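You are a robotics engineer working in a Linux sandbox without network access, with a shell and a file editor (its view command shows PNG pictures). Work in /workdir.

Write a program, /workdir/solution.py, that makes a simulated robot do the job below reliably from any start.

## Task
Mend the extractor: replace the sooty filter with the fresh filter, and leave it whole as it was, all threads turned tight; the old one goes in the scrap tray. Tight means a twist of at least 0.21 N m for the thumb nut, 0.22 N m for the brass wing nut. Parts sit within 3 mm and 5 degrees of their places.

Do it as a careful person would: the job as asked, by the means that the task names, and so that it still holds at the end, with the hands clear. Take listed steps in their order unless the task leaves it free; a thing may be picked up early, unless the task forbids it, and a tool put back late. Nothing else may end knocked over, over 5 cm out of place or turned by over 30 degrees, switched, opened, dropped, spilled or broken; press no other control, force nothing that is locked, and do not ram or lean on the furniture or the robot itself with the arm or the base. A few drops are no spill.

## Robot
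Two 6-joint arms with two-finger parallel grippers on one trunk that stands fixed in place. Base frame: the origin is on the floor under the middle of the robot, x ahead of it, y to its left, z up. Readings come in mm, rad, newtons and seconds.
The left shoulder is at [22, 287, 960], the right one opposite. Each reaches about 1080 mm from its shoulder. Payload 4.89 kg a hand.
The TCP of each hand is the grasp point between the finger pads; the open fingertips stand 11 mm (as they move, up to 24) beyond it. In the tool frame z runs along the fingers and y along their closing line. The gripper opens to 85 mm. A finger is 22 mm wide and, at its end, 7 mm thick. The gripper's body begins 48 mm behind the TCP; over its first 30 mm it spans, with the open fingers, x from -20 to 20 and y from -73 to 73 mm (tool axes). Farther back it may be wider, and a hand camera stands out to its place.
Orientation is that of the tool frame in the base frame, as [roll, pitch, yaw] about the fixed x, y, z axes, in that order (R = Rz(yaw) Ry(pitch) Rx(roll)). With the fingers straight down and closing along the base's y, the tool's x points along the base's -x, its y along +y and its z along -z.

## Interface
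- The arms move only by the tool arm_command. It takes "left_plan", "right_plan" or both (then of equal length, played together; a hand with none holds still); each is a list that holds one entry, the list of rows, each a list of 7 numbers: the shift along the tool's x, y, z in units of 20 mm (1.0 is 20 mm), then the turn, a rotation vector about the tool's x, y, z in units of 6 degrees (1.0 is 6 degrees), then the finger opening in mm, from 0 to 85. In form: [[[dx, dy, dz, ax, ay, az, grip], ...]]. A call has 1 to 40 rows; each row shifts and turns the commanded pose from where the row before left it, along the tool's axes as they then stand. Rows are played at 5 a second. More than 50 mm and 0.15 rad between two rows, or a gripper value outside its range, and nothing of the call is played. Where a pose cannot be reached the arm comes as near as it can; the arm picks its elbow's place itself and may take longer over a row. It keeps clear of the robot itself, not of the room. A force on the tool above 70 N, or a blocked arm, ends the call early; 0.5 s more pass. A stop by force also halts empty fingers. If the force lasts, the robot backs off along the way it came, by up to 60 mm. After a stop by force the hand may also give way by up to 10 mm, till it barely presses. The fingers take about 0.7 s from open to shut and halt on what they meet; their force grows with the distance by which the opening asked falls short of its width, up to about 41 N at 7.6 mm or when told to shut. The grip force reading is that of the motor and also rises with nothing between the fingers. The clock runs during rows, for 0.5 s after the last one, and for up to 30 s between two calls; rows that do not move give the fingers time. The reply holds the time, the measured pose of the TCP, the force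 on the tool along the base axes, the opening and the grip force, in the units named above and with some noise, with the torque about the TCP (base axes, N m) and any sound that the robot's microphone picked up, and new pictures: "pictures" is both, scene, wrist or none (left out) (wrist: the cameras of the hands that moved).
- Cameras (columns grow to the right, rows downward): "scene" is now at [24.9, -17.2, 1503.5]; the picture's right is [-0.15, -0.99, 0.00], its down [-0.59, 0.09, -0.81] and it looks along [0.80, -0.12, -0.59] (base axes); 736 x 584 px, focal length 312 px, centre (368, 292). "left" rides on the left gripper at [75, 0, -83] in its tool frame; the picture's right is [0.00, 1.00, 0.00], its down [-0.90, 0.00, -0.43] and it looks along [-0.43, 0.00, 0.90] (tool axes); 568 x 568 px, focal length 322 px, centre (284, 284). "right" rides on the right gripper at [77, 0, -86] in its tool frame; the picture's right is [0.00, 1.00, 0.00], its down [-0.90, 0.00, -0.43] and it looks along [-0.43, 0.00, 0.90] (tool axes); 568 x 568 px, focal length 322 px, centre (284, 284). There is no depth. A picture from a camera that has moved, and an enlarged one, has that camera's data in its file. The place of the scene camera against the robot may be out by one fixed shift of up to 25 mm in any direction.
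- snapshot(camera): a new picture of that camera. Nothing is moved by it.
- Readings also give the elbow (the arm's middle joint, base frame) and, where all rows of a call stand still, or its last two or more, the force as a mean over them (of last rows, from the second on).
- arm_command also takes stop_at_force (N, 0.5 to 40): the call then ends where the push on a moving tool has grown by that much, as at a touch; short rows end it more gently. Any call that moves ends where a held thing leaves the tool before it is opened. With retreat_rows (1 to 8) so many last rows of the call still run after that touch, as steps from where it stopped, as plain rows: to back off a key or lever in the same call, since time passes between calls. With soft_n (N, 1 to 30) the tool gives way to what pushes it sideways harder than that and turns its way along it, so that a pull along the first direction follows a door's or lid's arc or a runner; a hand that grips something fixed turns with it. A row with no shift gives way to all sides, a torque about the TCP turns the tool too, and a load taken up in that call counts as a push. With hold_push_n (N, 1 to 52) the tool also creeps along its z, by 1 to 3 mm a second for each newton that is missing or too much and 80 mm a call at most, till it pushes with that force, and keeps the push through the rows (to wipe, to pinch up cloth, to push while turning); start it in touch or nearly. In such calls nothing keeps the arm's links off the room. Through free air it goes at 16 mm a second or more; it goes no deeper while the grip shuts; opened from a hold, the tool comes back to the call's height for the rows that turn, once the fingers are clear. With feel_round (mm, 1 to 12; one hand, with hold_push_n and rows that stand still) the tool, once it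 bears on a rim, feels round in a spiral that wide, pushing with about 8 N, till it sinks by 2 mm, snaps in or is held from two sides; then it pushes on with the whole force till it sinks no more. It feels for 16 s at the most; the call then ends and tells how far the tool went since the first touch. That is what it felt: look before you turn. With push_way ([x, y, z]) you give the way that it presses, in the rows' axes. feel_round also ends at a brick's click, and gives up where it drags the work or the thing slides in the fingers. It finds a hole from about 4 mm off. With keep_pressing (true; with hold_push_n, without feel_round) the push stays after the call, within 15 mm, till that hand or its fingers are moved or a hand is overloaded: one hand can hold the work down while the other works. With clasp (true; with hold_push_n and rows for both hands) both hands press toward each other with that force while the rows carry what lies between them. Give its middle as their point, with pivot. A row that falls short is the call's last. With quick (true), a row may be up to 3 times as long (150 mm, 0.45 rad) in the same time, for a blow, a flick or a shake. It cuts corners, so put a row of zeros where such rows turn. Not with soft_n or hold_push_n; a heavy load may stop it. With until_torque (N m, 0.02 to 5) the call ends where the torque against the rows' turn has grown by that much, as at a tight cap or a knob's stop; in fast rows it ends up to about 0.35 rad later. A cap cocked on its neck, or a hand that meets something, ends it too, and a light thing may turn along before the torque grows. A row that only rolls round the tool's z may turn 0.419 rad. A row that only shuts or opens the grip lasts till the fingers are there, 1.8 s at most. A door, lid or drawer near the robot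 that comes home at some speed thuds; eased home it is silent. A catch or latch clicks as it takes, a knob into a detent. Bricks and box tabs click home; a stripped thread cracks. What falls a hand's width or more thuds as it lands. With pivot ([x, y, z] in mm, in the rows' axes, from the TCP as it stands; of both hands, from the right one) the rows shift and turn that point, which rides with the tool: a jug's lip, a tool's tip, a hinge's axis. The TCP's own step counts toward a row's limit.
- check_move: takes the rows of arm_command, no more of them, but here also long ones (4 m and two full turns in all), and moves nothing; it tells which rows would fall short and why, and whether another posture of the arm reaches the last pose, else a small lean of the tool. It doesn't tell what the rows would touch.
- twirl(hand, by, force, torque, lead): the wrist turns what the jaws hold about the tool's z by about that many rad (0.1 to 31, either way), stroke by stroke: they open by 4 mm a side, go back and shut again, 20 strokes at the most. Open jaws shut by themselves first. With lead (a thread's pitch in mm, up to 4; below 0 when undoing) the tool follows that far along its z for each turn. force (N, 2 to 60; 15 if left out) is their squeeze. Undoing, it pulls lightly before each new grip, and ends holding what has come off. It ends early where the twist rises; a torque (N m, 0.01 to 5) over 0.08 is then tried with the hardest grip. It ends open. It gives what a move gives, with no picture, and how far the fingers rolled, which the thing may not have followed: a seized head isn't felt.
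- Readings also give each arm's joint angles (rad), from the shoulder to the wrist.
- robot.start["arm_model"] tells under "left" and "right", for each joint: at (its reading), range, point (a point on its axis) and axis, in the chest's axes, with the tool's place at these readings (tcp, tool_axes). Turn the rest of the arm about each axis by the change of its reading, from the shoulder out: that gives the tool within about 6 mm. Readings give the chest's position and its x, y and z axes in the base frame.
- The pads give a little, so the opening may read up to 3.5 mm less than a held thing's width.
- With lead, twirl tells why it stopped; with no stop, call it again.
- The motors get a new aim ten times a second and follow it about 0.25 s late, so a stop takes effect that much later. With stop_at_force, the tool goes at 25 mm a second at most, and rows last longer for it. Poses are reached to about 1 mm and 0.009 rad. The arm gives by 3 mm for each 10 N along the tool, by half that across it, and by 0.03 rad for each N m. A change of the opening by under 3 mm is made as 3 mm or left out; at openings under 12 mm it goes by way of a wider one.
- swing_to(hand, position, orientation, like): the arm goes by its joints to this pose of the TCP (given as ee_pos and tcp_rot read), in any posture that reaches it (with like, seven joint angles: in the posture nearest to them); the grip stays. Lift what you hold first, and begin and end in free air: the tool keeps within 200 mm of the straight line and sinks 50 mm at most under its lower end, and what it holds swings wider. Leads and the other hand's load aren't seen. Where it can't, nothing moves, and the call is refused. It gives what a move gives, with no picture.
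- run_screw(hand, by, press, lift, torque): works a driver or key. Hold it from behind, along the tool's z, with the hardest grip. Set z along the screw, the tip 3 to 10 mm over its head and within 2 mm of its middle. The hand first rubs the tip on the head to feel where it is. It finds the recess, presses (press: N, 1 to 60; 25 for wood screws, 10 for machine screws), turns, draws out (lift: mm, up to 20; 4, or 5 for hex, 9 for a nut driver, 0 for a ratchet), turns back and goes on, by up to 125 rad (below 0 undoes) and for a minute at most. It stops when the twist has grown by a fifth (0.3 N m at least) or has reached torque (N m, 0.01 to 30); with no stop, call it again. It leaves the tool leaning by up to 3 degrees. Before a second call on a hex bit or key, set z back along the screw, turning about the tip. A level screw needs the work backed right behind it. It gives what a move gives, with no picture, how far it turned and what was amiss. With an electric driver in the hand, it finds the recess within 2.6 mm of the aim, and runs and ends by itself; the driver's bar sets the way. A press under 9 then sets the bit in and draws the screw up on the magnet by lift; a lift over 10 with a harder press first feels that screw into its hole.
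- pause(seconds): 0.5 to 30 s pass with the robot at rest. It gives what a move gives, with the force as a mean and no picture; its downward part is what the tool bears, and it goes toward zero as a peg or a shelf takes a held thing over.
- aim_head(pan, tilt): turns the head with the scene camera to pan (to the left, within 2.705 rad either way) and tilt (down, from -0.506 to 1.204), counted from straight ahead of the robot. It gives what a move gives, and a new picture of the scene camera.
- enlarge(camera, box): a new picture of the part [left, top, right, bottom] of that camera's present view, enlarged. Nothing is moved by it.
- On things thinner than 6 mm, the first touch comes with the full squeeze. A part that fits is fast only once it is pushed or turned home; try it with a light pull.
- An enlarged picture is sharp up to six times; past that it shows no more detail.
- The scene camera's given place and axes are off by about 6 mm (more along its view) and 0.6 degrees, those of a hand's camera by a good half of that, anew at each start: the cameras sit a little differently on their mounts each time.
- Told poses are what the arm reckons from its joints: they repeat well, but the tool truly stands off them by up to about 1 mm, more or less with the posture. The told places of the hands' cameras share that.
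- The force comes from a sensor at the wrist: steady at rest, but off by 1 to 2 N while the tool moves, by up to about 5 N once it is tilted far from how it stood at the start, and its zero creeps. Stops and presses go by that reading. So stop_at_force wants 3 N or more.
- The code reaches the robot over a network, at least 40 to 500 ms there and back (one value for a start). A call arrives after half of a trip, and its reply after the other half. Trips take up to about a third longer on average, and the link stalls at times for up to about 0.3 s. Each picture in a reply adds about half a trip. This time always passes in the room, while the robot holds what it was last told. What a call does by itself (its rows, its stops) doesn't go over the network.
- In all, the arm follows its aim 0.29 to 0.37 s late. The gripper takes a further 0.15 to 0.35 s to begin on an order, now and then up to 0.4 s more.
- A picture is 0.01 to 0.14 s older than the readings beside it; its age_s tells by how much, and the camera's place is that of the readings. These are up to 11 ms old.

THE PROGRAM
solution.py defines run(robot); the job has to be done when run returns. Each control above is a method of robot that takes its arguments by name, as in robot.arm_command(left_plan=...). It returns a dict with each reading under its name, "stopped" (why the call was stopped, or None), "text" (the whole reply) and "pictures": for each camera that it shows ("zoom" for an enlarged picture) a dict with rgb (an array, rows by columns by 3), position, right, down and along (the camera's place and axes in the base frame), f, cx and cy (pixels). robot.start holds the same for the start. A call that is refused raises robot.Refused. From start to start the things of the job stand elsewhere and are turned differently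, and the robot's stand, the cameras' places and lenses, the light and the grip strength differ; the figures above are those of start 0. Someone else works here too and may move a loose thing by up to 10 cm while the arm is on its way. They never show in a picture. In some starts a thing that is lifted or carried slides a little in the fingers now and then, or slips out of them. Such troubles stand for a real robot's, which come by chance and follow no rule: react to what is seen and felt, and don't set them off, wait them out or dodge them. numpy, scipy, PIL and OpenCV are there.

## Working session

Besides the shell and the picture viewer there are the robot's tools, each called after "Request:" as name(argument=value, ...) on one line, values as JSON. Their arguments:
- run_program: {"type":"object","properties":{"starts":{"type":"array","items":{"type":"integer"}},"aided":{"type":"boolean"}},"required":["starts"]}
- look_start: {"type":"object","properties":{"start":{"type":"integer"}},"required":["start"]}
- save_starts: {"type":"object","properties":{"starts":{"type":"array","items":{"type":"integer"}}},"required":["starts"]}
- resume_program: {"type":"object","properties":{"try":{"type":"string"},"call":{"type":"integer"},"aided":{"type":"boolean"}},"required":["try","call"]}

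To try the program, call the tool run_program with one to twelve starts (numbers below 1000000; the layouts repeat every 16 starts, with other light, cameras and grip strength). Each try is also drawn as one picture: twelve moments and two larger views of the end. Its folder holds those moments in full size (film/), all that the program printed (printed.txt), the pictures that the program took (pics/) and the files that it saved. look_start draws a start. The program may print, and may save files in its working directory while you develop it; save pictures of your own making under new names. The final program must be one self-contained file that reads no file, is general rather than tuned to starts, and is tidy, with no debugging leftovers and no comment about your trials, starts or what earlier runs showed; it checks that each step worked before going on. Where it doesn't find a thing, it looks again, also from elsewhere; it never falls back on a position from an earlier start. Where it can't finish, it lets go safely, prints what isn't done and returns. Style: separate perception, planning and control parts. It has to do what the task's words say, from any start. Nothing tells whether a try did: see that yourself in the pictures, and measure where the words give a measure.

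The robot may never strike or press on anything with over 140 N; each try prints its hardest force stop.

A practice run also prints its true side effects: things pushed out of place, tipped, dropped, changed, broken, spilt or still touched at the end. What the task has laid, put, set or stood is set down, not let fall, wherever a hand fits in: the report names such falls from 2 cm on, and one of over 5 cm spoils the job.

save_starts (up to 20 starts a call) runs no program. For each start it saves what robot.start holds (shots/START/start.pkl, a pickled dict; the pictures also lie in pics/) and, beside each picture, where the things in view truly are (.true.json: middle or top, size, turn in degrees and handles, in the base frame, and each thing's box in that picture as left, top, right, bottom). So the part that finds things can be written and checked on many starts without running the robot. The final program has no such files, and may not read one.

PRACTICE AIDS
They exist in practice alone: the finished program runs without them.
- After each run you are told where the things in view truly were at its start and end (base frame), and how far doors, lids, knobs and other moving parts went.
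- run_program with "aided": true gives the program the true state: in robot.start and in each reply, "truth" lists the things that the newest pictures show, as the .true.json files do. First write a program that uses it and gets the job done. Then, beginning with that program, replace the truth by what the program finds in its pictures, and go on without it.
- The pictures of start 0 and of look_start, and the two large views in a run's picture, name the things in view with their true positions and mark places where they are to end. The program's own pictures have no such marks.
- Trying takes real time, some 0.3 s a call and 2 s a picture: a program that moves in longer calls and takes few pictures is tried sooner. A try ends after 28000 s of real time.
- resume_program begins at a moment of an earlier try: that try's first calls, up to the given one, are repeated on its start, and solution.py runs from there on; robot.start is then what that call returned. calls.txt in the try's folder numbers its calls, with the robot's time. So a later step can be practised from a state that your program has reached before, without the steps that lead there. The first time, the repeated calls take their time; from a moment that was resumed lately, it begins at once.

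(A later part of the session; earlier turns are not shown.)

```bash
cd /workdir; cat src/p2_perception.py
```

```text
# =============================================================================
# Perception
# =============================================================================

class View:
    """A picture with its camera, and the hand that may hide things in it."""

    def __init__(self, picture, camera=None, hand=None):
        self.rgb = np.asarray(picture['rgb'])
        self.camera = camera_of(picture) if camera is None else camera
        self.focal, self.centre = picture['f'], np.array([picture['cx'], picture['cy']], float)
        self.extent = np.array(self.rgb.shape[1::-1])
        self.hand = hand

    @property
    def eye(self):
        return self.camera[:3, 3]

    def project(self, points):
        """Pixel coordinates, and the size of a pixel at each point."""
        local = apply(inverse(self.camera), points)
        depth = np.maximum(local[..., 2:], 1.0)
        return self.centre + self.focal * local[..., :2] / depth, depth[..., 0] / self.focal

    def shows(self, pixels, border=3):
        return np.all((pixels > border) & (pixels < self.extent - border), -1)

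    def at_height(self, pixel, height):
        ray = self.camera[:3, :3] @ np.append((np.asarray(pixel) - self.centre) / self.focal, 1)
        return self.eye + ray * (height - self.eye[2]) / ray[2]

    @cached_property
    def tones(self):
        return cv2.GaussianBlur(np.log(self.rgb.astype(np.float32) + 15), (0, 0), 1.0)

    @cached_property
    def colours(self):
        """For each colour name, how much each pixel is of that colour (0 to 1)."""
        red, green, blue = cv2.split(np.log(cv2.GaussianBlur(self.rgb.astype(np.float32), (0, 0), 1.2) + 4))
        warmth = red - blue
        woody = (warmth > 0.1) & (warmth < 0.55) & (green > np.log(100)) & (red > green)
        wood_warmth, wood_tone = (np.median(warmth[woody]), np.median(green[woody])) if woody.any() else (0.25, 5.2)

        def above(value, level, width):
            return np.clip((value - level) / width + 0.5, 0, 1)

        found = {'teal': above(green - red, 0.18, 0.12) * above(green - blue, -0.22, 0.1),
                 'red': above(red - green, 0.5, 0.2) * above(blue - green, -0.45, 0.2),
                 'brass': above(green - blue, 0.45, 0.2),
                 'dark': above(wood_tone - green, 0.6, 0.3)}
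        plain = (1 - found['teal']) * (1 - found['red']) * (1 - found['brass'])
        found['grey'] = plain * above(wood_warmth - warmth, 0.12, 0.08) * above(green, wood_tone - 1.2, 0.3)
        found['wood'] = plain * (1 - found['dark']) * above(warmth, wood_warmth - 0.12, 0.08)
        found['dark'] = plain * found['dark']
        return found

    def colour_at(self, name, points):
        pixels, _ = self.project(points)
        return pick(self.colours[name], pixels)

    def edge_maps(self, shrink):
        """Edge strength (0 to 1) for eight directions of the normal, in a shrunk picture."""
        size = np.maximum((self.extent / shrink).astype(int), 8)
        small = cv2.resize(self.tones, tuple(size), interpolation=cv2.INTER_AREA)
        gx, gy = (cv2.Sobel(small, cv2.CV_32F, *order) / 8 for order in ((1, 0), (0, 1)))
        slopes = [np.abs(gx * np.cos(a) + gy * np.sin(a)).max(2) for a in np.arange(8) * np.pi / 8]
        across = [np.maximum(slopes[k] - slopes[(k + 4) % 8], 0) for k in range(8)]
        return np.array([cv2.GaussianBlur(s / (s + 0.04), (0, 0), 0.8) for s in across]), size / self.extent


def camera_of(picture):
    left, _, right = np.linalg.svd(np.column_stack([picture[key] for key in ('right', 'down', 'along')]))
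    return pose(picture['position'], left @ right)


def pick(image, pixels, *layer):
    """The image's values at pixels; 0 outside it."""
    columns, rows = np.moveaxis(np.floor(pixels).astype(int), -1, 0)
    height, width = image.shape[-2:]
    inside = (columns >= 0) & (columns < width) & (rows >= 0) & (rows < height)
    return inside * image[(*layer, rows.clip(0, height - 1), columns.clip(0, width - 1))]


SIGHT_STEPS = 0.6 * 1.2 ** np.arange(34)


def outline(body, view, others=()):
    """The contour points of a body that the view can show, and their tangents, in the body's frame."""
    eye = apply(inverse(body.pose), view.eye)
    spacing = np.clip(body.shape.size / 14, 1.2, 4.0)
    points, tangents = map(np.vstack, zip(*(c for solid in body.shape.solids for c in solid.contours(eye, spacing))))
    rays = (eye - points) / np.linalg.norm(eye - points, axis=1)[:, None]
    keep = view.shows(view.project(apply(body.pose, points))[0]) & (np.abs(np.sum(rays * tangents, 1)) < 0.95)
    points, tangents, rays = points[keep], tangents[keep], rays[keep]
    steps = np.minimum(SIGHT_STEPS, np.linalg.norm(eye - body.shape.middle) - 45)
    sight = points[:, None] + rays[:, None] * steps[:, None]
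    seen = body.shape.distance(sight).min(1, initial=1) > -0.1
    for other in [*others, *([view.hand] if view.hand else [])]:
        seen[seen] = other.distance(apply(body.pose, sight[seen, 4:])).min(1, initial=1) > -0.1
    return points[seen], tangents[seen]


def picture_normals(view, points, tangents):
    pixels, grain = view.project(points)
    way = view.project(points + 0.1 * tangents)[0] - pixels
    return pixels, np.c_[-way[:, 1], way[:, 0]] / np.hypot(*way.T)[:, None], grain


def nearest_edges(view, pixels, normals, reach):
    """For each contour pixel the offset along its normal of the likeliest edge, and that edge's strength."""
    offsets = np.arange(-int(reach.max()) - 3, int(reach.max()) + 4)
    profile = 0
    for aside in (-2, 0, 2):
        spots = pixels[:, None] - 0.5 + offsets[:, None] * normals[:, None] + aside * (normals[:, ::-1] * (-1, 1))[:, None]
        profile = profile + cv2.remap(view.tones, spots.astype(np.float32), None, cv2.INTER_LINEAR,
                                      borderMode=cv2.BORDER_REPLICATE) / 3
    slope = np.linalg.norm(profile[:, 2:] - profile[:, :-2], axis=2) / 2
    before, here, after = slope[:, :-2], slope[:, 1:-1], slope[:, 2:]
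    spot = offsets[2:-2] + 0.5 * (after - before) / np.maximum(2 * here - before - after, 1e-6)
    strength = np.where((here >= before) & (here > after), here ** 2 / (here ** 2 + 0.025 ** 2), 0)
    best = np.argmax(strength * np.exp(-2 * np.minimum((spot / reach[:, None]) ** 2, 50)), 1)[:, None]
    return np.take_along_axis(spot, best, 1)[:, 0], np.take_along_axis(strength, best, 1)[:, 0]


@dataclass
class Sighting:
    pose: np.ndarray
    support: float


def fit(body, views, doubt, others=(), reach=2.5, start=None):
    """Move a body until its contours lie on the pictures' edges.

    `doubt` is the uncertainty of the body's given pose: three shifts and three
    turns about its middle, along its own axes. `reach` is the first search width.
    """
    doubt, middle = np.asarray(doubt, float), body.shape.middle
    T = body.pose if start is None else start
    support = 0.0
    for round_ in range(9):
        if round_ % 4 == 0:
            outlines = [outline(Body(body.shape, T), view, others) for view in views]
        rows, misses, weights, hits = [], [], [], []
        for view, (points, tangents) in zip(views, outlines):
            if len(points) < 8:
                continue
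            world = apply(T, points)
            pixels, normals, grain = picture_normals(view, world, tangents @ T[:3, :3].T)
            noise = np.hypot(max(0.15, body.shape.size / 250), 0.5 * grain)
            width = np.maximum(reach * 0.65 ** round_, 3 * noise)
            offset, strength = nearest_edges(view, pixels, normals, width / grain)
            miss = offset * grain
            across = np.column_stack([np.sum((view.project(world + 0.1 * axis)[0] - pixels) * normals, 1)
                                      for axis in T[:3, :3].T]) * grain[:, None] / 0.1
            agreement = strength * np.maximum(1 - (miss / width) ** 2, 0) ** 2
            rows.append(np.c_[across, np.cross(points - middle, across)])
            misses.append(miss)
            weights.append(agreement / noise ** 2 * min(1, 30 / len(points)))
            hits.append(agreement)
        if not rows:
            return Sighting(T, 0.0)
        J, miss, weight = np.vstack(rows) * doubt, np.concatenate(misses), np.concatenate(weights)
        away = inverse(body.pose) @ T
        drift = np.r_[apply(away, middle) - middle, Rotation.from_matrix(away[:3, :3]).as_rotvec()]
        step = doubt * np.linalg.solve(J.T @ (J * weight[:, None]) + np.eye(6),
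                                       J.T @ (weight * miss) - drift / np.where(doubt > 0, doubt, np.inf))
        T = T @ pose(middle + step[:3], turn(step[3:], 1)) @ pose(-middle)
        support = np.concatenate(hits).mean()
    return Sighting(T, support)


def disc(radius, spacing):
    ticks = np.arange(-int(radius / spacing), int(radius / spacing) + 1) * spacing
    xs, ys = np.meshgrid(ticks, ticks)
    inside = np.hypot(xs, ys) <= radius
    return np.c_[xs[inside], ys[inside], 0 * xs[inside]]


def peaks(scores, places, apart, count):
    """Indices of the best scores whose places lie apart."""
    scores, found = scores.copy(), []
    while len(found) < count and scores.max() > -np.inf:
        found.append(int(np.argmax(scores)))
        scores[np.linalg.norm(places - places[found[-1]], axis=1) < apart] = -np.inf
    return found


def colour_spots(body, view, radius, count):
    """Poses within a radius at which the view has the body's colour, and less of it all round."""
    shifts = disc(radius, max(body.shape.size / 8, radius / 60))
    core = apply(body.pose, body.shape.core)
    ring = body.middle + Frustum(0, 1, 1).ring(1.3 * body.shape.size, 0, body.shape.size / 3)[0] @ view.camera[:3, :3].T
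    inside, around = (view.colour_at(body.shape.colour, points + shifts[:, None]).mean(1) for points in (core, ring))
    best = peaks(inside - 0.6 * around, shifts, body.shape.size * 0.8, count)
    return [shifted(body.pose, shifts[k]) for k in best if inside[k] > 0.4]


def search(shape, guesses, view, radius, doubt, others=()):
    """The best sighting of a shape within a radius, sideways, of one of the guessed poses."""
    spacing = max(radius / 10, 0.5)
    shifts = disc(radius, spacing)
    maps, scale = view.edge_maps(max(1.0, spacing / view.project(apply(guesses[0], shape.middle))[1] / 1.5))
    scores, poses = [], []
    for guess in guesses:
        points, tangents = outline(Body(shape, guess), view, others)
        if len(points) < 8:
            continue
        world = apply(guess, points)
        _, normals, _ = picture_normals(view, world, tangents @ guess[:3, :3].T)
        layer = np.round(np.arctan2(normals[:, 1], normals[:, 0]) / (np.pi / 8)).astype(int) % 8
        score = pick(maps, view.project(world + shifts[:, None])[0] * scale, layer).mean(1)
        for k in peaks(score, shifts, 3 * spacing, 2):
            scores.append(score[k])
            poses.append(shifted(guess, shifts[k]))
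    found = [fit(Body(shape, poses[k]), [view], doubt, others, max(2.0, 2 * spacing)) for k in np.argsort(scores)[::-1][:3]]
    return max(found, key=lambda sighting: sighting.support, default=Sighting(guesses[0], 0.0))


SURE = 0.5
STANDING = (5, 5, 1, 0, 0, 0.1)


class Camera:
    """The scene camera or, with an arm, that hand's camera. `shift` corrects its told place."""

    def __init__(self, robot, arm=None):
        self.robot, self.arm = robot, arm
        self.name = arm.side if arm else 'scene'
        self.lens = robot.start['pictures'][self.name]
        self.mount = inverse(self.carrier) @ camera_of(self.lens)
        self.shift = np.zeros(3)

    @property
    def carrier(self):
        return self.arm.pose if self.arm else np.eye(4)

    def view(self, place=None, radius=None):
        """A new picture; of a place, enlarged as far as the radius around it allows."""
        window = (0, 0, 0, 0)
        if place is not None:
            whole = View(self.lens, self.carrier @ shifted(self.mount, self.shift))
            pixel, grain = whole.project(place)
            half = np.clip(radius / grain, whole.extent.min() / 14, whole.extent.min() / 2)
            pixel = np.clip(pixel, half, whole.extent - half)
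            window = [int(edge) for edge in (*(pixel - half), *(pixel + half))]
        if any(window):
            picture = self.robot.enlarge(camera=self.name, box=window)['pictures']['zoom']
        else:
            picture = self.robot.snapshot(camera=self.name)['pictures'][self.name]
        carrier = camera_of(picture) @ inverse(self.mount)
        hand = Body(hand_shape(round(self.arm.width)), carrier) if self.arm else None
        return View(picture, carrier @ shifted(self.mount, self.shift), hand)

    def aim(self, place):
        """Turn the head towards a place."""
        ray = place - place_of(self.mount)
        reply = self.robot.aim_head(pan=np.arctan2(ray[1], ray[0]), tilt=np.arctan2(-ray[2], np.hypot(*ray[:2])))
        self.mount = camera_of(reply['pictures'][self.name])

    def calibrate(self):
        """Measure a hand camera's place against the open finger pads."""
        self.shift = np.zeros(3)
        view = self.view(apply(self.arm.pose, -8 * Z), 75)
        tool = view.hand.pose
        view.camera, view.hand = inverse(tool) @ view.camera, Body(Shape(view.hand.shape.solids[2:8]), np.eye(4))
        found = search(OPEN_PADS, [pose(z * Z) for z in np.arange(-16.5, 17, 1.5)], view, 10, (3, 3, 3, 0, 0, 0))
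        if found.support > 0.65:
            self.shift = -place_of(found.pose)
        return found.support > 0.65


def turnings(shape, T):
    """A pose in all the turns that look different."""
    count = 1 if shape.is_round else 12 if shape.size < 30 else 18
    return [swung(T, place_of(T), angle) for angle in wrap(np.arange(count) * np.pi / count, np.pi)]


def look_at(camera, body, others, radius=10):
    """Where a standing thing is, if it is near its known place."""
    view = camera.view(body.middle, body.shape.size + radius)
    guesses = [T for T in turnings(body.shape, body.pose)
               if body.shape.size < 30 or abs(wrap(yaw_of(T) - yaw_of(body.pose))) < 15 * DEG]
    found = search(body.shape, guesses, view, radius, STANDING, others)
    return found.pose if found.support > SURE else None


def hunt(camera, body, others, radius, height_doubt=0.0):
    """Where a standing thing is, within a wide radius, and at its known height unless that is in doubt."""
    def along_ray(T, rise):
        ray = view.eye - apply(T, shape.middle)
        return shifted(T, rise * ray / ray[2])

    shape, view = body.shape, camera.view(body.middle, radius + body.shape.size)
    doubt = (15, 15, max(height_doubt / 2, np.linalg.norm(view.eye - body.middle) / 100), 0, 0, 0.1)
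    spots = [T for T in colour_spots(body, view, radius, 10) if all(o.distance(apply(T, shape.middle)) > 0 for o in others)]
    rises = sorted({0, -height_doubt, height_doubt})
    rough = [search(shape, [T for rise in rises for T in turnings(shape, along_ray(spot, rise))], view,
                    max(20, 0.4 * shape.size), doubt, others) for spot in spots[:8 if shape.size < 60 else 3]]
    for sighting in sorted(rough, key=lambda sighting: -sighting.support)[:2]:
        view = camera.view(apply(sighting.pose, shape.middle), shape.size + 15)
        found = search(shape, [sighting.pose], view, 8, doubt, others)
        if found.support > SURE:
            return found.pose if height_doubt else along_ray(found.pose, body.pose[2, 3] - found.pose[2, 3])
    return None


def look_at_load(camera, load):
    """How a held part sits in the tool frame: as it was taken, or slid down and swung between the pads."""
    view = camera.view(apply(camera.arm.pose, load.middle), load.shape.size + 20)
    tool, doubt = view.hand.pose, (3, 3, 3, 0.02, 0.02, 0 if load.shape.is_round else 0.1)
    slid = [shifted(tool @ pose(12 * Z, turn(Y, swing)) @ pose(-12 * Z) @ load.pose, -drop * Z)
            for swing in np.arange(-20, 21, 4) * DEG for drop in (-4, 0, 4, 8, 12)]
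    as_taken, moved = (search(load.shape, guesses, view, 6, doubt) for guesses in ([tool @ load.pose], slid))
    found = moved if moved.support > as_taken.support + 0.05 else as_taken
    return inverse(tool) @ found.pose if found.support > SURE - 0.1 else None


class Bench:
    """A map of the bare bench top around a frame that lies on it."""
    CELL, SPAN = 4.0, 500

    def __init__(self, view, frame):
        self.frame = frame
        xs, ys = np.meshgrid(*[np.arange(-self.SPAN, self.SPAN, self.CELL) + self.CELL / 2] * 2)
        pixels = view.project(apply(frame, np.dstack([xs, ys, 0 * xs])))[0]
        tone = cv2.GaussianBlur(pick(view.tones.mean(2), pixels), (0, 0), 0.9)
        slopes = np.gradient(tone)
        long_edges = np.hypot(median_filter(slopes[0], (1, 41)), median_filter(slopes[1], (41, 1)))
        wood, near = pick(view.colours['wood'], pixels) > 0.5, np.hypot(xs, ys) < 200
        bare = wood & (np.hypot(*slopes) < 0.11) & (tone > np.median(tone[wood & near]) - 0.4)
        _, marks, stats, _ = cv2.connectedComponentsWithStats((~bare).astype(np.uint8))
        bare = (bare | (stats[marks, cv2.CC_STAT_AREA] < 15)) & (long_edges < 0.042)
        bare = cv2.morphologyEx(bare.astype(np.uint8), cv2.MORPH_OPEN, cv2.getStructuringElement(cv2.MORPH_ELLIPSE, (9, 9)))
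        _, patches = cv2.connectedComponents(bare)
        top = np.isin(patches, patches[near & (patches > 0)])
        self.rooms = cv2.distanceTransform(top.astype(np.uint8), cv2.DIST_L2, 5) * self.CELL

    def room_at(self, points):
        """The distance from points to the nearest edge or thing."""
        return pick(self.rooms, (apply(inverse(self.frame), points)[..., :2] + self.SPAN) / self.CELL)
```

```bash
cd /workdir; cat src/p3_planning.py
```

```text
# =============================================================================
# Planning
# =============================================================================

SIDES = {'left': 1, 'right': -1}
UPPER_ARM, FOREARM, WRIST_LINK, HAND_LENGTH, WRIST_OFFSET, LINK_RADIUS = 425, 392, 100, 242, 134, 60
BACK_OFF = 50
CRUISE = FILTER_HEIGHT + 20  # over the bench, where someone may have moved things
LEANS = np.array([0, 8, 15, 22, 30, -20, -30, -42, -55, -63]) * DEG


def tool_axes(head, lean=0.0):
    """Fingers down, the camera towards `head`, and the hand leaning by `lean` to the camera's side."""
    return turn(Z, head) @ np.diag([1.0, -1.0, -1.0]) @ turn(Y, -lean)


def head_of(tool):
    return np.arctan2(tool[0, 1], -tool[1, 1])


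def arm_base(side):
    return np.array([60.0, 420.0 * SIDES[side], 960.0])


def home(side, load=None):
    """Where a hand rests, with its load upright."""
    axes = load.pose[:3, :3].T if load else tool_axes(0)
    return pose((350, 450 * SIDES[side], 1260), turn(Z, np.pi - head_of(axes)) @ axes)


def backed(tool, distance=BACK_OFF):
    return tool @ pose(-distance * Z)


def grip_on(kind, lean):
    """The tool's pose in the frame of a held part, with the camera over the part's x axis.

    The more the hand leans, the farther the pads' lowest corner must reach past the part's axis.
    """
    axes, low_side = tool_axes(0, lean), 1 if lean >= 0 else -1
    corner = (low_side * np.interp(abs(lean) / DEG, (0, 15, 30, 63), (11, 10.5, 4.5, -3.5)), 0, kind.floor)
    return pose(corner - axes @ (11 * low_side, 0, fingertip(kind.width)), axes)


def postures(side, tools, least_bend=0.3):
    """For tool poses: how awkward the arm is there (infinite out of reach), and points along its links."""
    along = tools[:, :3, 2]
    wrist = tools[:, :3, 3] - HAND_LENGTH * along - arm_base(side)
    far = np.maximum(np.hypot(wrist[:, 0], wrist[:, 1]), WRIST_OFFSET)
    azimuth = np.arctan2(wrist[:, 1], wrist[:, 0]) + SIDES[side] * np.arcsin(WRIST_OFFSET / far)
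    out = np.c_[np.cos(azimuth), np.sin(azimuth), 0 * azimuth]
    normal = np.cross(Z, out)
    across = np.cross(along, normal)
    sine = np.linalg.norm(across, axis=1)
    across /= np.maximum(sine, 1e-9)[:, None]
    joint = wrist - WRIST_LINK * across
    ahead, up = np.sum(joint * out, 1), joint[:, 2]
    bend = np.arccos(np.clip((ahead ** 2 + up ** 2 - UPPER_ARM ** 2 - FOREARM ** 2) / (2 * UPPER_ARM * FOREARM), -1, 1))
    shoulder = np.arctan2(ahead, up) - np.arctan2(FOREARM * np.sin(bend), UPPER_ARM + FOREARM * np.cos(bend))
    roll = np.arccos(np.clip(-np.sum(across * tools[:, :3, 0], 1), -1, 1))
    reachable = (far > 230) & (bend > least_bend) & (bend < 2.6) & (sine > 0.3) & (roll < 3.0 - least_bend / 4)
    elbow = UPPER_ARM * (np.sin(shoulder)[:, None] * out + np.cos(shoulder)[:, None] * Z)
    forearm_end = joint + SIDES[side] * WRIST_OFFSET * normal
    links = [wrist, joint] + [forearm_end + share * (elbow - forearm_end) for share in (0, 0.2, 0.4, 0.6, 0.8, 1)]
    strain = 0.3 * roll + 1.5 * np.maximum(0.8 - bend, 0)
    return np.where(reachable, strain, np.inf), np.stack(links, 1) + arm_base(side)


def clearances(bodies, side, tools, opening, limit, load=None, gripping=False, least_bend=0.3):
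    """For tool poses the least gap, up to a limit, between the arm and the bodies; minus infinity out of reach.

    When `gripping`, the fingertips may come six times nearer than the rest.
    """
    strain, links = postures(side, tools, least_bend)
    gaps, inside = np.full(len(tools), -np.inf), np.isfinite(strain)
    points = hand_shape(opening).skin
    weights = np.where(gripping & (points[:, 2] > fingertip(opening) - 14), 6.0, 1.0)
    if load:
        points = np.vstack([points, apply(load.pose, load.shape.skin)])
        weights = np.r_[weights, np.ones(len(load.shape.skin))]
    bodies = [*bodies, Body(RESTING_HAND, home(next(other for other in SIDES if other != side)))]
    if inside.any():
        points = tools[inside, :3].transpose(1, 0, 2) @ np.c_[points, np.ones(len(points))].T
        hand_gaps = reduce(np.minimum, (body.nearness(points, limit) for body in bodies)) * weights
        link_gaps = reduce(np.minimum, (body.distance(links[inside]) for body in bodies)) - LINK_RADIUS
        gaps[inside] = np.minimum(hand_gaps.min(1), link_gaps.min(1))
    return gaps


def line(start, end, step=30.0, turn_step=0.12, long_way=False):
    """Tool poses in even steps after `start` up to `end`."""
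    heads = head_of(start), head_of(end)
    swing = wrap(heads[1] - heads[0])
    swing -= long_way * 2 * np.pi * np.sign(swing)
    first, last = (turn(Z, -head) @ T[:3, :3] for head, T in zip(heads, (start, end)))
    lean = Rotation.from_matrix(last @ first.T).as_rotvec()
    count = int(max(gap_between(start, end) / step, np.linalg.norm(lean + swing * Z) / turn_step)) + 1
    return [pose(start[:3, 3] + share * (end[:3, 3] - start[:3, 3]),
                 turn(Z, heads[0] + share * swing) @ turn(lean, share) @ first)
            for share in np.arange(1, count + 1) / count]


def plan_route(world, side, start, end, opening, load=None):
    """Tool poses that lead from start to end, clear of all things: straight, or up, across and down."""
    def over(T, height):
        ways = [way * (1, 1, 0) for way in (arm_base(side) - place_of(T), place_of(T) - place_of(world.housing.pose))]
        inward, outward = (way / max(np.linalg.norm(way), 1) for way in ways)
        return [shifted(T, (height - T[2, 3]) * Z + pull) for pull in (0, 70 * inward, 160 * inward, 40 * outward)]

    def gaps_at(tools):
        return clearances(bodies, side, np.array(tools), opening, 22, load, least_bend=0.12)

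    def is_clear(first, last, long_way, margin):
        key = (first.tobytes(), last.tobytes(), long_way)
        if key not in checked:
            tools = np.array(line(first, last, 15, 0.06, long_way))
            checked[key] = tools, gaps_at(tools) if np.isfinite(postures(side, tools, 0.12)[0]).all() else -np.inf
        tools, gaps = checked[key]
        eased = [gap - 2 + (margin - 6) / 100 * np.linalg.norm(tools[:, :3, 3] - T[:3, 3], axis=1)
                 for T, gap in zip((start, end), end_gaps)]
        return np.all(gaps >= np.minimum(margin, np.minimum(*eased)))

    bodies, checked = world.obstacles(), {}
    end_gaps = np.maximum(gaps_at([start, end]), 0)
    carried = np.vstack([hand_shape(opening).skin] + ([apply(load.pose, load.shape.skin)] if load else []))
    cruise = world.bench_height + CRUISE - min((carried @ T[2, :3]).min() for T in (start, end))
    low, top = sorted((start[2, 3], end[2, 3]))
    routes = [[start, end]] if low > cruise or gap_between(start, end) < 30 else []
    routes += [[start, *corners, end] for height in max(top, cruise) + np.array([0, 40, 80, 130, 190, 260])
               for corners in itertools.product(over(start, height), over(end, height))]
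    routes.sort(key=lambda corners: sum(map(gap_between, corners, corners[1:])))
    for margin, long_way, corners in itertools.product((20, 8), (False, True), routes):
        legs = [(a, b, long_way and k == len(corners) // 2 - 1) for k, (a, b) in enumerate(zip(corners, corners[1:]))]
        if all(is_clear(*leg, margin) for leg in legs):
            return [T for a, b, long in legs for T in line(a, b, long_way=long) + [b]]
    raise Trouble(f'the {side} hand has no clear way')


def viewpoints(world, side, place, distance):
    """Tool poses that show a place to the hand's camera, easiest first."""
    seen_at = np.array([76, 0, -84]) + distance * turn(Y, -20 * DEG)[:, 2]
    options = [(head, lean) for lean in np.array([0, 15, 30]) * DEG for head in np.arange(12) * np.pi / 6]
    tools = np.array([pose(place, tool_axes(*option)) @ pose(-seen_at) for option in options])
    cost = postures(side, tools)[0] + np.abs(options)[:, 1]
    clear = clearances(world.obstacles(), side, tools, 85, 30) >= 30
    return [tools[k] for k in np.argsort(cost) if clear[k]]


def lift_of(part, on_seat):
    """How far a part is raised before it travels."""
    return (part.kind.rise if on_seat else 30) + 12 + 0.1 * part.shape.size


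def best_tool(world, side, part, tools, costs, lift, further_cost=lambda tool: 0, bound=np.inf):
    """The cost and index of the best tool pose at which a part can be gripped, let go and lifted."""
    bodies, kind, best = world.obstacles(but=part), part.kind, (bound, None)
    lifted = tools + (pose(lift * Z) - np.eye(4))
    costs = costs + np.max([postures(side, T)[0] for T in (tools, backed(tools), lifted)], 0)
    for k in np.argsort(costs)[:150]:
        if costs[k] >= best[0] - 0.2:
            break
        gap = np.inf
        for poses, opening in (([backed(tools[k], distance) for distance in (0, BACK_OFF / 2, BACK_OFF)], kind.opening),
                               ([tools[k], (tools[k] + lifted[k]) / 2, lifted[k]], round(kind.width))):
            if gap >= 4:
                gap = min(gap, 12, *clearances(bodies, side, np.array(poses), opening, 12, gripping=True))
        if gap >= 4:
            best = min(best, (costs[k] + (12 - gap) / 16 + further_cost(tools[k]), k), key=lambda option: option[0])
    return best


@dataclass
class Goals:
    """Poses in which a part may be left, with a cost for each."""
    poses: np.ndarray
    costs: np.ndarray
    on_seat: bool = False


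def all_round(T, count=24):
    return [T @ upright((0, 0, 0), angle) for angle in np.arange(count) * 2 * np.pi / count]


def seat_goals(world, part):
    seat = world.seat_of(part)
    poses = np.array(all_round(seat, {COWL_KIND: 1, WING_KIND: 72}.get(part.kind, 24)))
    if part.kind is not WING_KIND:
        return Goals(poses, np.zeros(len(poses)), True)
    window = plan_window(world, replace(part, pose=seat, raised=0), -1)
    holds = np.array([min(map(window.hold, yaw_of(T) - SEATING)) for T in poses])
    return Goals(poses[holds > -5 * DEG], -5 * np.minimum(holds[holds > -5 * DEG], 20 * DEG), True)


def tray_goals(world):
    return Goals(np.array(all_round(shifted(world.tray.pose, TRAY_FLOOR * Z))), np.zeros(24))


def parking_goals(world, part, reserved=()):
    """Places on the bare bench, well away from its edge and from other things."""
    frame, shape = world.bench.frame, part.shape
    foot = shape.skin[shape.skin[:, 2] < 12]
    foot = foot[::max(1, len(foot) // 40)] * (1, 1, 0) + 8 * Z
    places = disc(420, 20)
    places = places[(places[:, 1] < -70) & (world.bench.room_at(apply(frame, places)) > 30)]
    large, found = shape.size > 60, []
    for yaw in np.array([-45, 0, 45, 90]) * DEG if large else (0,):
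        points = apply(frame, places[:, None] + foot @ turn(Z, yaw).T)
        room = world.bench.room_at(points).min(1)
        gaps = np.array([body.distance(points).min(1) for body in [*world.things(but=part), *reserved]])
        from_filter = np.linalg.norm(apply(frame, places) - place_of(world.new_filter.pose), axis=1)
        cost = (np.linalg.norm(places, axis=1) / 600 - np.minimum(room, 55) / 40 - np.minimum(gaps.min(0), 70) / 40
                - np.minimum(from_filter, 300 if large else 150) / 100)
        found += [(cost[k], frame @ upright(places[k], yaw)) for k in np.flatnonzero((room > 10) & (gaps.min(0) > 12))]
    found = sorted(found, key=lambda option: option[0])[:40]
    options = [(cost, T) for cost, spot in found for T in all_round(spot, 2 if large else 12)]
    if not options:
        raise Trouble(f'there is no room on the bench for the {part.name}')
    return Goals(np.array([T for _, T in options]), np.array([cost for cost, _ in options]))


def plan_placing(world, side, part, in_hand, goals):
    """The cost of the best goal for a part that is held so, and that goal or None."""
    tools = pose(2 * Z) @ goals.poses @ inverse(in_hand)
    cost, k = best_tool(world, side, part, tools, goals.costs - goals.costs.min(), lift_of(part, goals.on_seat))
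    return cost, None if k is None else goals.poses[k]


def plan_grasp(world, part, goals):
    """The side and the tool pose with which a part is best taken to one of the goals, or None."""
    def cost_of_placing(side, tool):
        if clearances([part], side, tool[None], part.kind.opening, 4, gripping=True)[0] < 4:
            return np.inf
        return plan_placing(world, side, part, inverse(tool) @ part.pose, goals)[0]

    turns = np.array([-12, 0, 12, 168, 180, 192] if part.kind is WING_KIND else range(0, 360, 15)) * DEG
    options = np.array([(angle, lean) for lean in LEANS for angle in turns])
    tools = np.array([part.pose @ upright((0, 0, 0), angle) @ grip_on(part.kind, lean) for angle, lean in options])
    best, bound = None, np.inf
    for side in SIDES:
        bound, k = best_tool(world, side, part, tools, 1.5 * np.abs(options[:, 1]), lift_of(part, part.state == 'seated'),
                             partial(cost_of_placing, side), bound)
        best = best if k is None else (side, tools[k])
    return best


# How far a wing nut's wings lead the fingers' closing line: with the pads flat on the hub they
# have play between two angles; held by their tips they take a twist that grows with the lead.
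HUB_DRIVE, HUB_PLAY = 68 * DEG, 110 * DEG
TIP_LEAST, TIP_FIRM, TIP_MOST = -14 * DEG, 15 * DEG, 35 * DEG
SEATING = np.array([5, 35]) * DEG  # a wing nut comes tight within this range past its whole turns


@dataclass
class Window:
    """The range of headings in which a hand can turn a nut. `way` is 1 to undo it and -1 to do it up."""
    side: str
    grip: np.ndarray
    way: int
    start: float
    width: float
    entry: float = 0.0

    def tool(self, place, angle):
        """The tool's pose on a nut, at an angle from the window's start."""
        return upright(place, self.start + self.way * angle) @ self.grip

    def wing_angle(self, yaw):
        return (self.way * (yaw - self.start - np.pi / 2) - TIP_LEAST) % np.pi + TIP_LEAST

    def hold(self, yaw):
        """How well (above 0) the hand can put a firm twist on wings that stand so."""
        angle = self.wing_angle(yaw)
        return max(min(a - TIP_FIRM, HUB_DRIVE + self.width - 6 * DEG - a) for a in (angle, angle + np.pi))

    def stroke(self, yaw, near_seat):
        """First and last angle of the next stroke on a wing nut, and where its wings will then be."""
        angle = self.wing_angle(yaw)
        if near_seat and angle + np.pi < HUB_DRIVE + self.width - 10 * DEG:
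            angle += np.pi
        elif angle > HUB_PLAY + self.width - 8 * DEG:
            angle -= np.pi
        if angle >= TIP_MOST:
            first, last = min(max(angle - HUB_PLAY, 0), self.width), self.width
            lead = max(angle - first, HUB_DRIVE)
        else:
            first = 0 if near_seat else max(angle - 10 * DEG, 0)
            lead = angle - first
            last = min(self.width, 28 * DEG) if near_seat and lead < 4 * DEG else self.width
        return first, last, yaw + self.way * (last + lead - angle)


def longest_run(flags):
    """Start and length of the longest run of true flags round a circle."""
    best, length = (0, 0), 0
    for k, flag in enumerate(np.r_[flags, flags]):
        length = length + 1 if flag else 0
        best = max(best, (k + 1 - length, min(length, len(flags))), key=lambda run: run[1])
    return best


def plan_window(world, nut, way, firm_yaws=()):
    """The best window in which to turn a nut; a wing nut should take a firm twist at the given yaws."""
    bodies, step = world.obstacles(but=nut), 2 * DEG
    seat = place_of(nut.pose) * (1, 1, 0) + world.seat_of(nut)[2, 3] * Z
    enough = 114 * DEG if nut.kind is WING_KIND else np.pi
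    best, best_worth = None, -np.inf
    for lean, side in itertools.product(sorted(LEANS, key=abs), SIDES):
        if enough - 0.3 * abs(lean) < best_worth:
            continue
        grip = grip_on(nut.kind, lean)
        tools = np.array(all_round(pose(seat), 180)) @ grip
        strain = postures(side, tools + (pose((nut.kind.lead + 4) * Z) - np.eye(4)), 0.22)[0]
        usable = np.isfinite(strain)
        for opening in (nut.kind.opening, round(nut.kind.width)):
            usable[usable] = clearances(bodies, side, tools[usable], opening, 3, gripping=True, least_bend=0.22) >= 3
        first, count = longest_run(usable)
        kept = min(count, round(enough / step) + 1)
        if kept < 20:
            continue
        run = min(((k + np.arange(kept)) % 180 for k in range(first, first + count - kept + 1)),
                  key=lambda indices: strain[indices].max())[::way]
        window = Window(side, grip, way, run[0] * step, (kept - 1) * step)
        hold = min((window.hold(yaw) for yaw in firm_yaws), default=1)
        worth = (window.width - 0.3 * abs(lean) - 0.1 * strain[run].max()
                 + 3 * min(hold - 8 * DEG, 0) + 8 * min(window.width - 60 * DEG, 0))
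        if worth > best_worth:
            _, k = best_tool(world, side, nut, tools[run], np.abs(np.arange(kept) - kept / 2) * step, lift_of(nut, True))
            if k is not None:
                best, best_worth, window.entry = window, worth, k * step
    if best is None:
        raise Trouble(f'no hand can turn the {nut.name}')
    return best
```

```bash
cd /workdir; cat src/p4_control.py
```

```text
# =============================================================================
# Control
# =============================================================================

class Arm:
    """One arm: its readings, its camera, what it holds, and its motions."""

    def __init__(self, robot, side):
        self.robot, self.side = robot, side
        self.opening = self.last_opening = 85
        self.part = self.load = None
        self.note(robot.start)
        self.aim = self.pose
        self.camera = Camera(robot, self)

    def note(self, reply):
        def reading(name):
            return np.array(reply[f'{self.side}_{name}'], float)

        self.pose = pose(reading('ee_pos'), Rotation.from_euler('xyz', reading('tcp_rot')).as_matrix())
        self.force = reading('mean force' if f'{self.side}_mean force' in reply else 'wrist_force')
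        self.torque, self.width = reading('torque'), float(reading('grip_width'))

    def play(self, poses, opening=None, **options):
        """Pass through poses, one to a row. Returns why the robot stopped early, or None."""
        self.opening = self.opening if opening is None else opening
        self.last_opening = self.opening or self.last_opening
        for first in range(0, len(poses), 40):
            rows = []
            for T in poses[first:first + 40]:
                step = inverse(self.aim) @ T
                shift = step[:3, 3].round(1)
                rows.append([*shift / 20, *Rotation.from_matrix(step[:3, :3]).as_rotvec() / (6 * DEG), self.opening])
                self.aim = pose(apply(self.aim, shift), T[:3, :3])
            reply = self.robot.arm_command(**{f'{self.side}_plan': [np.array(rows).tolist()]}, **options)
            self.note(reply)
            if reply['stopped'] or 'short' in reply['text'] or 'feel_round' in options:
                self.aim = self.pose
            if self.part and self.width < self.part.kind.width - 6:
                part = self.let_go_of('lost')
                raise Trouble(f'the {part.name} slipped out of the fingers')
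            if reply['stopped']:
                return reply['stopped']
        return None

    def follow(self, poses, opening=None, **options):
        """Play poses from where the unloaded tool truly is, and come to rest."""
        self.aim = self.pose
        return self.play(poses + poses[-1:], opening, **options)

    def move(self, target, step=30.0, **options):
        return self.follow(line(self.pose, target, step), **options)

    def grip(self, opening):
        self.play([self.aim] * 3, opening)

    def take(self, part, part_pose):
        self.part, self.load = part, Body(part.shape, inverse(self.pose) @ part_pose)
        part.state = 'held'

    def let_go_of(self, state):
        part = self.part
        part.pose, part.state = self.pose @ self.load.pose, state
        self.part = self.load = None
        return part

    def lower(self, tool, catch, depth):
        """Go down till a touch, slowly from the height `catch` over a pose to `depth` below it. Returns the height."""
        if self.pose[2, 3] < tool[2, 3] + catch + 8 or not self.move(shifted(tool, (catch + 5) * Z), 5, stop_at_force=8):
            if not self.move(shifted(tool, -depth * Z), 2, stop_at_force=4):
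                return -np.inf
        return self.pose[2, 3] - tool[2, 3]

    def feel_in(self, width):
        """Press a held part down and feel round till it sinks over its pins."""
        self.play([self.aim] * 2, hold_push_n=6, feel_round=width, push_way=(-self.pose[2, :3]).tolist())


class Turner:
    """Turns a nut stroke by stroke, with a hand that stands round it with open fingers."""

    def __init__(self, world, arm, nut, window):
        self.world, self.arm, self.nut, self.window = world, arm, nut, window
        self.pivot, self.angle = place_of(nut.pose)[:2], window.entry
        self.pace = np.interp(abs(window.grip[2, 0]), (0.3, 0.8), (1, 0.35))  # a leaning hand swings wide
        self.idle_readings, self.resists = [], False
        self.expected_yaw, self.stalls = yaw_of(nut.pose), -1

    def tool(self, angle, climb=0.0):
        deeper = min(self.nut.raised, 2)
        return self.window.tool((*self.pivot, self.nut.pose[2, 3] + climb - deeper), angle)

    def swing(self, angle, step, opening, rest=0, **options):
        """Turn the hand to an angle. Returns whether that was cut short."""
        count = int(abs(angle - self.angle) / step) + 1
        climb = 0 if opening else self.window.way * (angle - self.angle) * PITCH / (2 * np.pi)
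        poses = [self.tool(self.angle + share * (angle - self.angle), share * climb)
                 for share in np.arange(1 if opening or self.arm.opening == 0 else 0, count + 1) / count]
        stopped = self.arm.play(poses + poses[-1:] * rest, opening, **options)
        turned = self.window.way * (head_of(self.arm.pose) - self.window.start) - angle
        self.angle = angle + wrap(turned + np.pi / 2) - np.pi / 2 if stopped else angle
        if stopped and not any(word in stopped for word in ('left the tool', 'twist', 'torque')):
            raise Trouble(f'the hand met something beside the {self.nut.name}')
        return bool(stopped)

    def reading(self):
        return np.array([self.arm.force, self.arm.torque]) @ self.arm.pose[:3, :3]

    def effort(self):
        """The force on the hand, and the twist that it puts on the nut."""
        force, torque = (self.reading() - np.mean(self.idle_readings[-6:], 0)) @ self.arm.pose[:3, :3].T
        lever = (place_of(self.arm.pose) - (*self.pivot, 0)) / 1000
        return force, -self.window.way * (torque + np.cross(lever, force))[2]

    def count(self, angle):
        """Note that the nut has turned by an angle."""
        nut = self.nut
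        raised = np.clip(nut.raised + angle * PITCH / (2 * np.pi), 0, nut.kind.lead)
        nut.pose, nut.raised = shifted(swung(nut.pose, place_of(nut.pose), angle), (raised - nut.raised) * Z), raised

    def look_at_wings(self):
        seen = look_at(self.arm.camera, self.nut, self.world.things(but=self.nut), 6)
        yaw = self.expected_yaw + (0 if seen is None else wrap(yaw_of(seen) - self.expected_yaw, np.pi))
        turned = wrap(yaw - yaw_of(self.nut.pose))
        self.count(turned)
        self.stalls = self.stalls + 1 if self.window.way * turned < 5 * DEG else 0

    def centre_on_thread(self, first):
        """Shift the pivot the way that eases the sideways force after a stroke, but not so far as to drag the work."""
        along, later = (turn(Z, self.window.start + self.window.way * angle)[:2, 0] for angle in (first, self.angle))
        strain = 4.0 * (np.eye(2) - np.outer(later, along))
        step = np.linalg.solve(strain.T @ strain + 16 * np.eye(2), strain.T @ self.effort()[0][:2])
        offset = self.pivot + np.clip(step, -0.7, 0.7) - self.nut.pose[:2, 3]
        self.pivot = self.nut.pose[:2, 3] + offset / max(np.linalg.norm(offset) / 1.5, 1)

    def open_and_swing(self, angle):
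        if self.arm.opening == 0:
            self.arm.play([self.tool(self.angle)] * 3, self.nut.kind.opening)
        self.swing(angle, 22 * DEG * self.pace, self.nut.kind.opening, quick=True)

    def stroke(self, drive):
        """Open, go back, shut, and turn by `drive`, which is given the stroke's last angle."""
        arm, kind = self.arm, self.nut.kind
        arm.play([self.tool(self.angle)] * 3, kind.opening)
        self.idle_readings.append(self.reading())
        if gap_between(arm.aim, arm.pose) > 1.2:
            arm.aim = arm.pose
        first, last = 0, self.window.width
        if kind is WING_KIND:
            self.look_at_wings()
            near_seat = self.nut.raised < (0.6 if self.window.way < 0 else 0.1)
            first, last, self.expected_yaw = self.window.stroke(yaw_of(self.nut.pose), near_seat)
        self.open_and_swing(first)
        drive(last)
        if arm.width < 2:
            raise Trouble(f'the grip on the {self.nut.name} failed')
        if kind is WING_KIND:
            self.expected_yaw -= self.window.way * (last - self.angle)
        else:
            self.count(self.window.way * (self.angle - first))
        if self.angle == last and abs(self.effort()[1]) < 0.15:
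            self.centre_on_thread(first)

    def spin(self, last):
        """Turn at one go; when doing the nut up, only till it resists."""
        options = {'until_torque': 0.2} if self.window.way < 0 else {}
        self.resists = self.swing(last, 8 * DEG * self.pace, 0, 3, **options) or self.effort()[1] > 0.15

    def nip(self, last):
        """Turn in small steps till the nut bears a firm twist, and note the most that it bore."""
        self.swing(self.angle, DEG, 0, 3)
        twists = []
        while self.nut.twist < self.nut.kind.firm and self.angle < last:
            self.swing(min(self.angle + 4 * DEG, last), 5 * DEG, 0)
            twists.append(self.effort()[1])
            self.nut.twist = max(self.nut.twist, sum(twists[-3:]) / 3)

    def comes_off(self):
        """Pull lightly; a nut that is off its thread stays in the hand, and is lifted clear."""
        arm, nut, tool = self.arm, self.nut, self.tool(self.angle)
        if arm.play([shifted(tool, z * Z) for z in (1, 2, 3, 4, 5, 6, 8, 10, 12)], stop_at_force=4.5):
            arm.play(line(arm.aim, tool, 2))
            return False
        arm.take(nut, arm.pose @ inverse(tool) @ upright((*self.pivot, nut.pose[2, 3]), self.expected_yaw))
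        arm.play([self.tool(self.angle + share * (self.window.entry - self.angle), 12 + 10 * share)
                  for share in np.linspace(0, 1, 16)])
        return True

    def stroke_limit(self):
        return int(10 * 2 * np.pi / (0.7 * self.window.width))

    def undo(self):
        nut = self.nut
        for _ in range(self.stroke_limit()):
            self.stroke(self.spin)
            on_hub = abs(self.arm.width - nut.kind.width) < 3
            if on_hub and nut.raised > nut.kind.lead - 0.3 and self.comes_off():
                return
            if self.stalls > 2:
                break
        raise Trouble(f'the {nut.name} does not come off')

    def do_up(self):
        nut, hard_strokes = self.nut, 0
        for _ in range(self.stroke_limit()):
            self.stroke(self.nip if nut.raised < (2.5 if self.resists else 0.5) else self.spin)
            hard_strokes += nut.twist > 0.2
            if nut.twist >= nut.kind.firm or hard_strokes > 4 or self.stalls > 3:
                break
        if nut.twist < nut.kind.tight + 0.05:
            raise Trouble(f'the {nut.name} does not come tight')


class Hands:
    """What the two arms can do with the things of the world."""

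    def __init__(self, robot):
        self.arms = {side: Arm(robot, side) for side in SIDES}
        self.scene = Camera(robot)
        self.world = None

    def holder_of(self, part):
        return next((arm for arm in self.arms.values() if arm.part is part), None)

    def travel(self, arm, target, opening=None):
        for other in self.arms.values():
            if other is not arm and gap_between(target, home(arm.side)) > 1:
                self.rest(other)
        width = round(max(arm.width, opening or 0))
        route = plan_route(self.world, arm.side, arm.pose, target, min(width, 85), arm.load)
        if arm.follow(route, opening) or gap_between(arm.pose, target) > 12:
            raise Trouble(f'the {arm.side} hand was held up on its way')

    def rest(self, arm):
        if gap_between(arm.pose, home(arm.side)) > 20:
            self.travel(arm, home(arm.side, arm.load))

    def in_sight(self, arm, but):
        """The known things that may hide another from a hand's camera."""
        return self.world.things(but) + ([Body(arm.load.shape, arm.pose @ arm.load.pose)] if arm.load else [])

    def vantages(self, arm, place, radius):
        """Yield one hand's camera after another that shows the surroundings of a place."""
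        if not arm.part:
            yield arm.camera
        lookers = sorted((other for other in self.arms.values() if not other.part), key=lambda other: other is not arm)
        around = [turn(Z, angle)[:, 0] for angle in np.arange(5) * 0.4 * np.pi]
        for count, spot in enumerate([place] + [place + 0.6 * radius * way for way in around]):
            for looker in lookers:
                tools = viewpoints(self.world, looker.side, spot, 340)
                if tools:
                    self.travel(looker, tools[count % min(3, len(tools))], 85)
                    yield looker.camera
                    break

    def find(self, body, arm, radius, name):
        """Where a standing thing is, within a radius of its last known place."""
        world, sought, riders = self.world, body, []
        if body is world.housing:
            riders = world.mounted_parts
            sought = Body(CLOSED_EXTRACTOR if world.cowl in riders else HOUSING, body.pose)
        for camera in self.vantages(arm, body.middle, radius):
            found = hunt(camera, sought, [other for other in world.things(but=body) if other not in riders], radius)
            if found is not None:
                return found
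        raise Trouble(f'the {name} is nowhere to be seen')

    def locate(self, part, arm):
        """Find a part that has gone astray: on its seat, or on the bench near where it was last."""
        world, last = self.world, part.pose
        seated = Body(part.shape, upright(place_of(world.seat_of(part)) + part.kind.lead * Z, yaw_of(last)))
        on_bench = Body(part.shape, upright((*last[:2, 3], world.bench_height), yaw_of(last)))
        for camera in self.vantages(arm, part.middle, 200):
            others = self.in_sight(arm, but=part)
            seen = look_at(camera, seated, others) if np.hypot(*(last - seated.pose)[:2, 3]) < 15 else None
            if seen is not None and gap_between(seen, seated.pose) < 4:
                part.pose, part.state, part.raised = seen, 'seated', part.kind.lead
                return
            seen = hunt(camera, on_bench, others, 200)
            if seen is not None:
                part.pose, part.state = seen, 'loose'
                return
        raise Trouble(f'the {part.name} is nowhere to be seen')

    def confirm(self, body, arm, name):
        """Look at a thing from where the hand is. False if it is not where it was thought to be."""
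        world = self.world
        found = look_at(arm.camera, body, self.in_sight(arm, but=body))
        agrees = found is not None and gap_between(found, body.pose) < 4 and (
            body.shape.is_round or abs(wrap(yaw_of(found) - yaw_of(body.pose))) < 12 * DEG)
        if body in world.mounted_parts and not agrees:
            self.confirm(world.housing, arm, 'housing')
        elif found is None:
            found = self.find(body, arm, 130, name)
        if body is world.housing:
            world.move_housing(found)
        elif found is not None:
            body.pose = found
        return agrees

    def approach(self, arm, part, grip):
        """Bring open fingers round a part, as seen now. False if the part is not where it was thought to be."""
        self.travel(arm, backed(part.pose @ grip), part.kind.opening)
        if not self.confirm(part, arm, part.name):
            return False
        arm.move(backed(part.pose @ grip, 30), 10)
        if arm.move(part.pose @ grip, 4, stop_at_force=5):
            raise Trouble(f'the fingers met something at the {part.name}')
        seen = look_at(arm.camera, part, self.world.things(but=part), 6)
        if seen is None or gap_between(seen, part.pose) > 4:
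            self.draw_back(arm)
            return False
        part.pose = seen
        return True

    def draw_back(self, arm):
        arm.move(backed(arm.pose), 12)

    def pick(self, part, goals):
        """Take a part in a grip that suits the goals, and lift it free. Returns the arm, or None if no grip suits."""
        for _ in range(5):
            plan = plan_grasp(self.world, part, goals())
            if plan is None:
                return None
            arm, grip = self.arms[plan[0]], inverse(part.pose) @ plan[1]
            if self.approach(arm, part, grip):
                break
        else:
            raise Trouble(f'the {part.name} is not found again where it was seen')
        arm.move(part.pose @ grip)
        arm.grip(0)
        if abs(arm.width - part.kind.width) > 4:
            raise Trouble(f'the grip on the {part.name} failed')
        state, tool = part.state, arm.aim
        arm.take(part, arm.pose @ inverse(grip))
        if arm.play(line(tool, shifted(tool, lift_of(part, state == 'seated') * Z), 5), stop_at_force=14):
            arm.move(tool, 4, stop_at_force=8)
            arm.let_go_of(state)
            raise Trouble(f'the {part.name} sticks')
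        return arm

    def check_load(self, arm):
        """See how the held part sits now. False if it has slid; a small change may as well be an error of sight."""
        seen = look_at_load(arm.camera, arm.load)
        if seen is None:
            return True
        change = place_of(seen) - place_of(arm.load.pose)
        is_small = np.linalg.norm(change) < 3 and tilt_of(inverse(arm.load.pose) @ seen) < 3 * DEG
        arm.load = Body(arm.load.shape, shifted(seen, -change / 2) if is_small else seen)
        return is_small

    def hover(self, arm, goals, target=None):
        """Carry the held part over a goal, which lies in or on the target if one is given. Returns the goal."""
        for _ in range(6):
            choice = goals()
            _, goal = plan_placing(self.world, arm.side, arm.part, arm.load.pose, choice)
            if goal is None:
                raise Trouble(f'the {arm.side} hand cannot bring the {arm.part.name} to its place')
            above = pose(lift_of(arm.part, choice.on_seat) * Z)
            self.travel(arm, above @ goal @ inverse(arm.load.pose))
            if not self.check_load(arm):
                continue
            if target:
                on_target = inverse(target.pose) @ goal
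                if not self.confirm(target, arm, f'place for the {arm.part.name}'):
                    continue
                goal = target.pose @ on_target
            arm.move(above @ goal @ inverse(arm.load.pose), 10)
            return goal
        raise Trouble(f'the place for the {arm.part.name} is not found again where it was seen')

    def release(self, arm, state, part_pose):
        part = arm.let_go_of(state)
        part.pose = part_pose
        arm.grip(part.kind.opening)
        self.draw_back(arm)
        seen = look_at(arm.camera, part, self.world.things(but=part))
        if seen is None or gap_between(seen, part_pose) > 4:
            part.state = 'lost'
            raise Trouble(f'the {part.name} did not stay where it was put')
        part.pose = seen

    def set_down(self, arm, goals, target=None):
        goal, above = self.hover(arm, goals, target), arm.pose
        if abs(arm.lower(goal @ inverse(arm.load.pose), 4, 7)) > 7:
            arm.move(above, 8)
            raise Trouble(f'the {arm.part.name} found no footing')
        self.release(arm, 'loose', goal)

    def put_on(self, arm):
        """Lower the held part over its pin or pins on the extractor, after a last look from just above them."""
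        def tool(height=0.0):
            return shifted(world.housing.pose @ on_housing @ inverse(arm.load.pose), height * Z)

        world, part, kind = self.world, arm.part, arm.part.kind
        on_housing = inverse(world.housing.pose) @ self.hover(arm, partial(seat_goals, world, part))
        top, height, caught = arm.pose[2, 3], np.inf, kind.lead + min((kind.rim - kind.lead) / 2 + 1, 7)
        if top > tool(kind.rim + 20)[2, 3] and not arm.move(tool(kind.rim + 12), 5, stop_at_force=8):
            self.check_load(arm)
        seen = look_at(arm.camera, world.housing, self.in_sight(arm, but=world.housing))
        if seen is not None and arm.pose[2, 3] < tool(kind.rim + 20)[2, 3]:
            world.move_housing(seen)
            arm.move(tool(arm.pose[2, 3] - tool()[2, 3]), 10, stop_at_force=8)
            height = arm.lower(tool(), kind.rim, 5 - kind.lead)
        if min(caught, 8) < height < kind.rim + 6:
            arm.feel_in(6 if kind is COWL_KIND else 4)
            height = arm.pose[2, 3] - tool()[2, 3]
        if not kind.lead - 5 < height < caught:
            arm.move(shifted(arm.pose, (top - arm.pose[2, 3]) * Z), 5)
            if height == np.inf:
                world.move_housing(self.find(world.housing, arm, 130, 'housing'))
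            raise Trouble(f'the {part.name} did not go on')
        part.raised = kind.lead
        self.release(arm, 'seated', shifted(world.housing.pose @ on_housing, kind.lead * Z))

    def turner(self, nut, way):
        """Bring a hand round a nut that sits on its thread."""
        for _ in range(4):
            yaw, firm_yaws = yaw_of(nut.pose), []
            if nut.kind is WING_KIND and nut.raised < 0.5:
                firm_yaws = [yaw, yaw + way * 10 * DEG]
            elif nut.kind is WING_KIND and way < 0:
                firm_yaws = yaw - 2 * np.pi * nut.raised / PITCH - SEATING
            window = plan_window(self.world, nut, way, firm_yaws)
            arm = self.arms[window.side]
            if self.approach(arm, nut, inverse(nut.pose) @ window.tool(place_of(nut.pose), window.entry)):
                nut.state = 'screwed'
                return Turner(self.world, arm, nut, window)
        raise Trouble(f'the {nut.name} is not found on its thread')

    def turn_nut(self, nut, way):
        """Undo a nut and keep it in the hand (way 1), or do it up tight (way -1). Returns the arm."""
        turner = self.turner(nut, way)
        try:
            turner.undo() if way > 0 else turner.do_up()
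        finally:
            if nut.state == 'screwed':
                turner.open_and_swing(turner.window.entry)
                self.draw_back(turner.arm)
        return turner.arm

    def open_and_leave(self, arm):
        arm.grip(arm.last_opening)
        self.draw_back(arm)

    def recover(self):
        """After a failed step: get the empty hands clear, and find what has gone astray."""
        for arm in self.arms.values():
            if not arm.part and gap_between(arm.pose, home(arm.side)) > 20:
                self.open_and_leave(arm)
        for part in self.world.parts:
            if part.state == 'lost':
                self.locate(part, min(self.arms.values(), key=lambda arm: gap_between(arm.pose, part.pose)))
```

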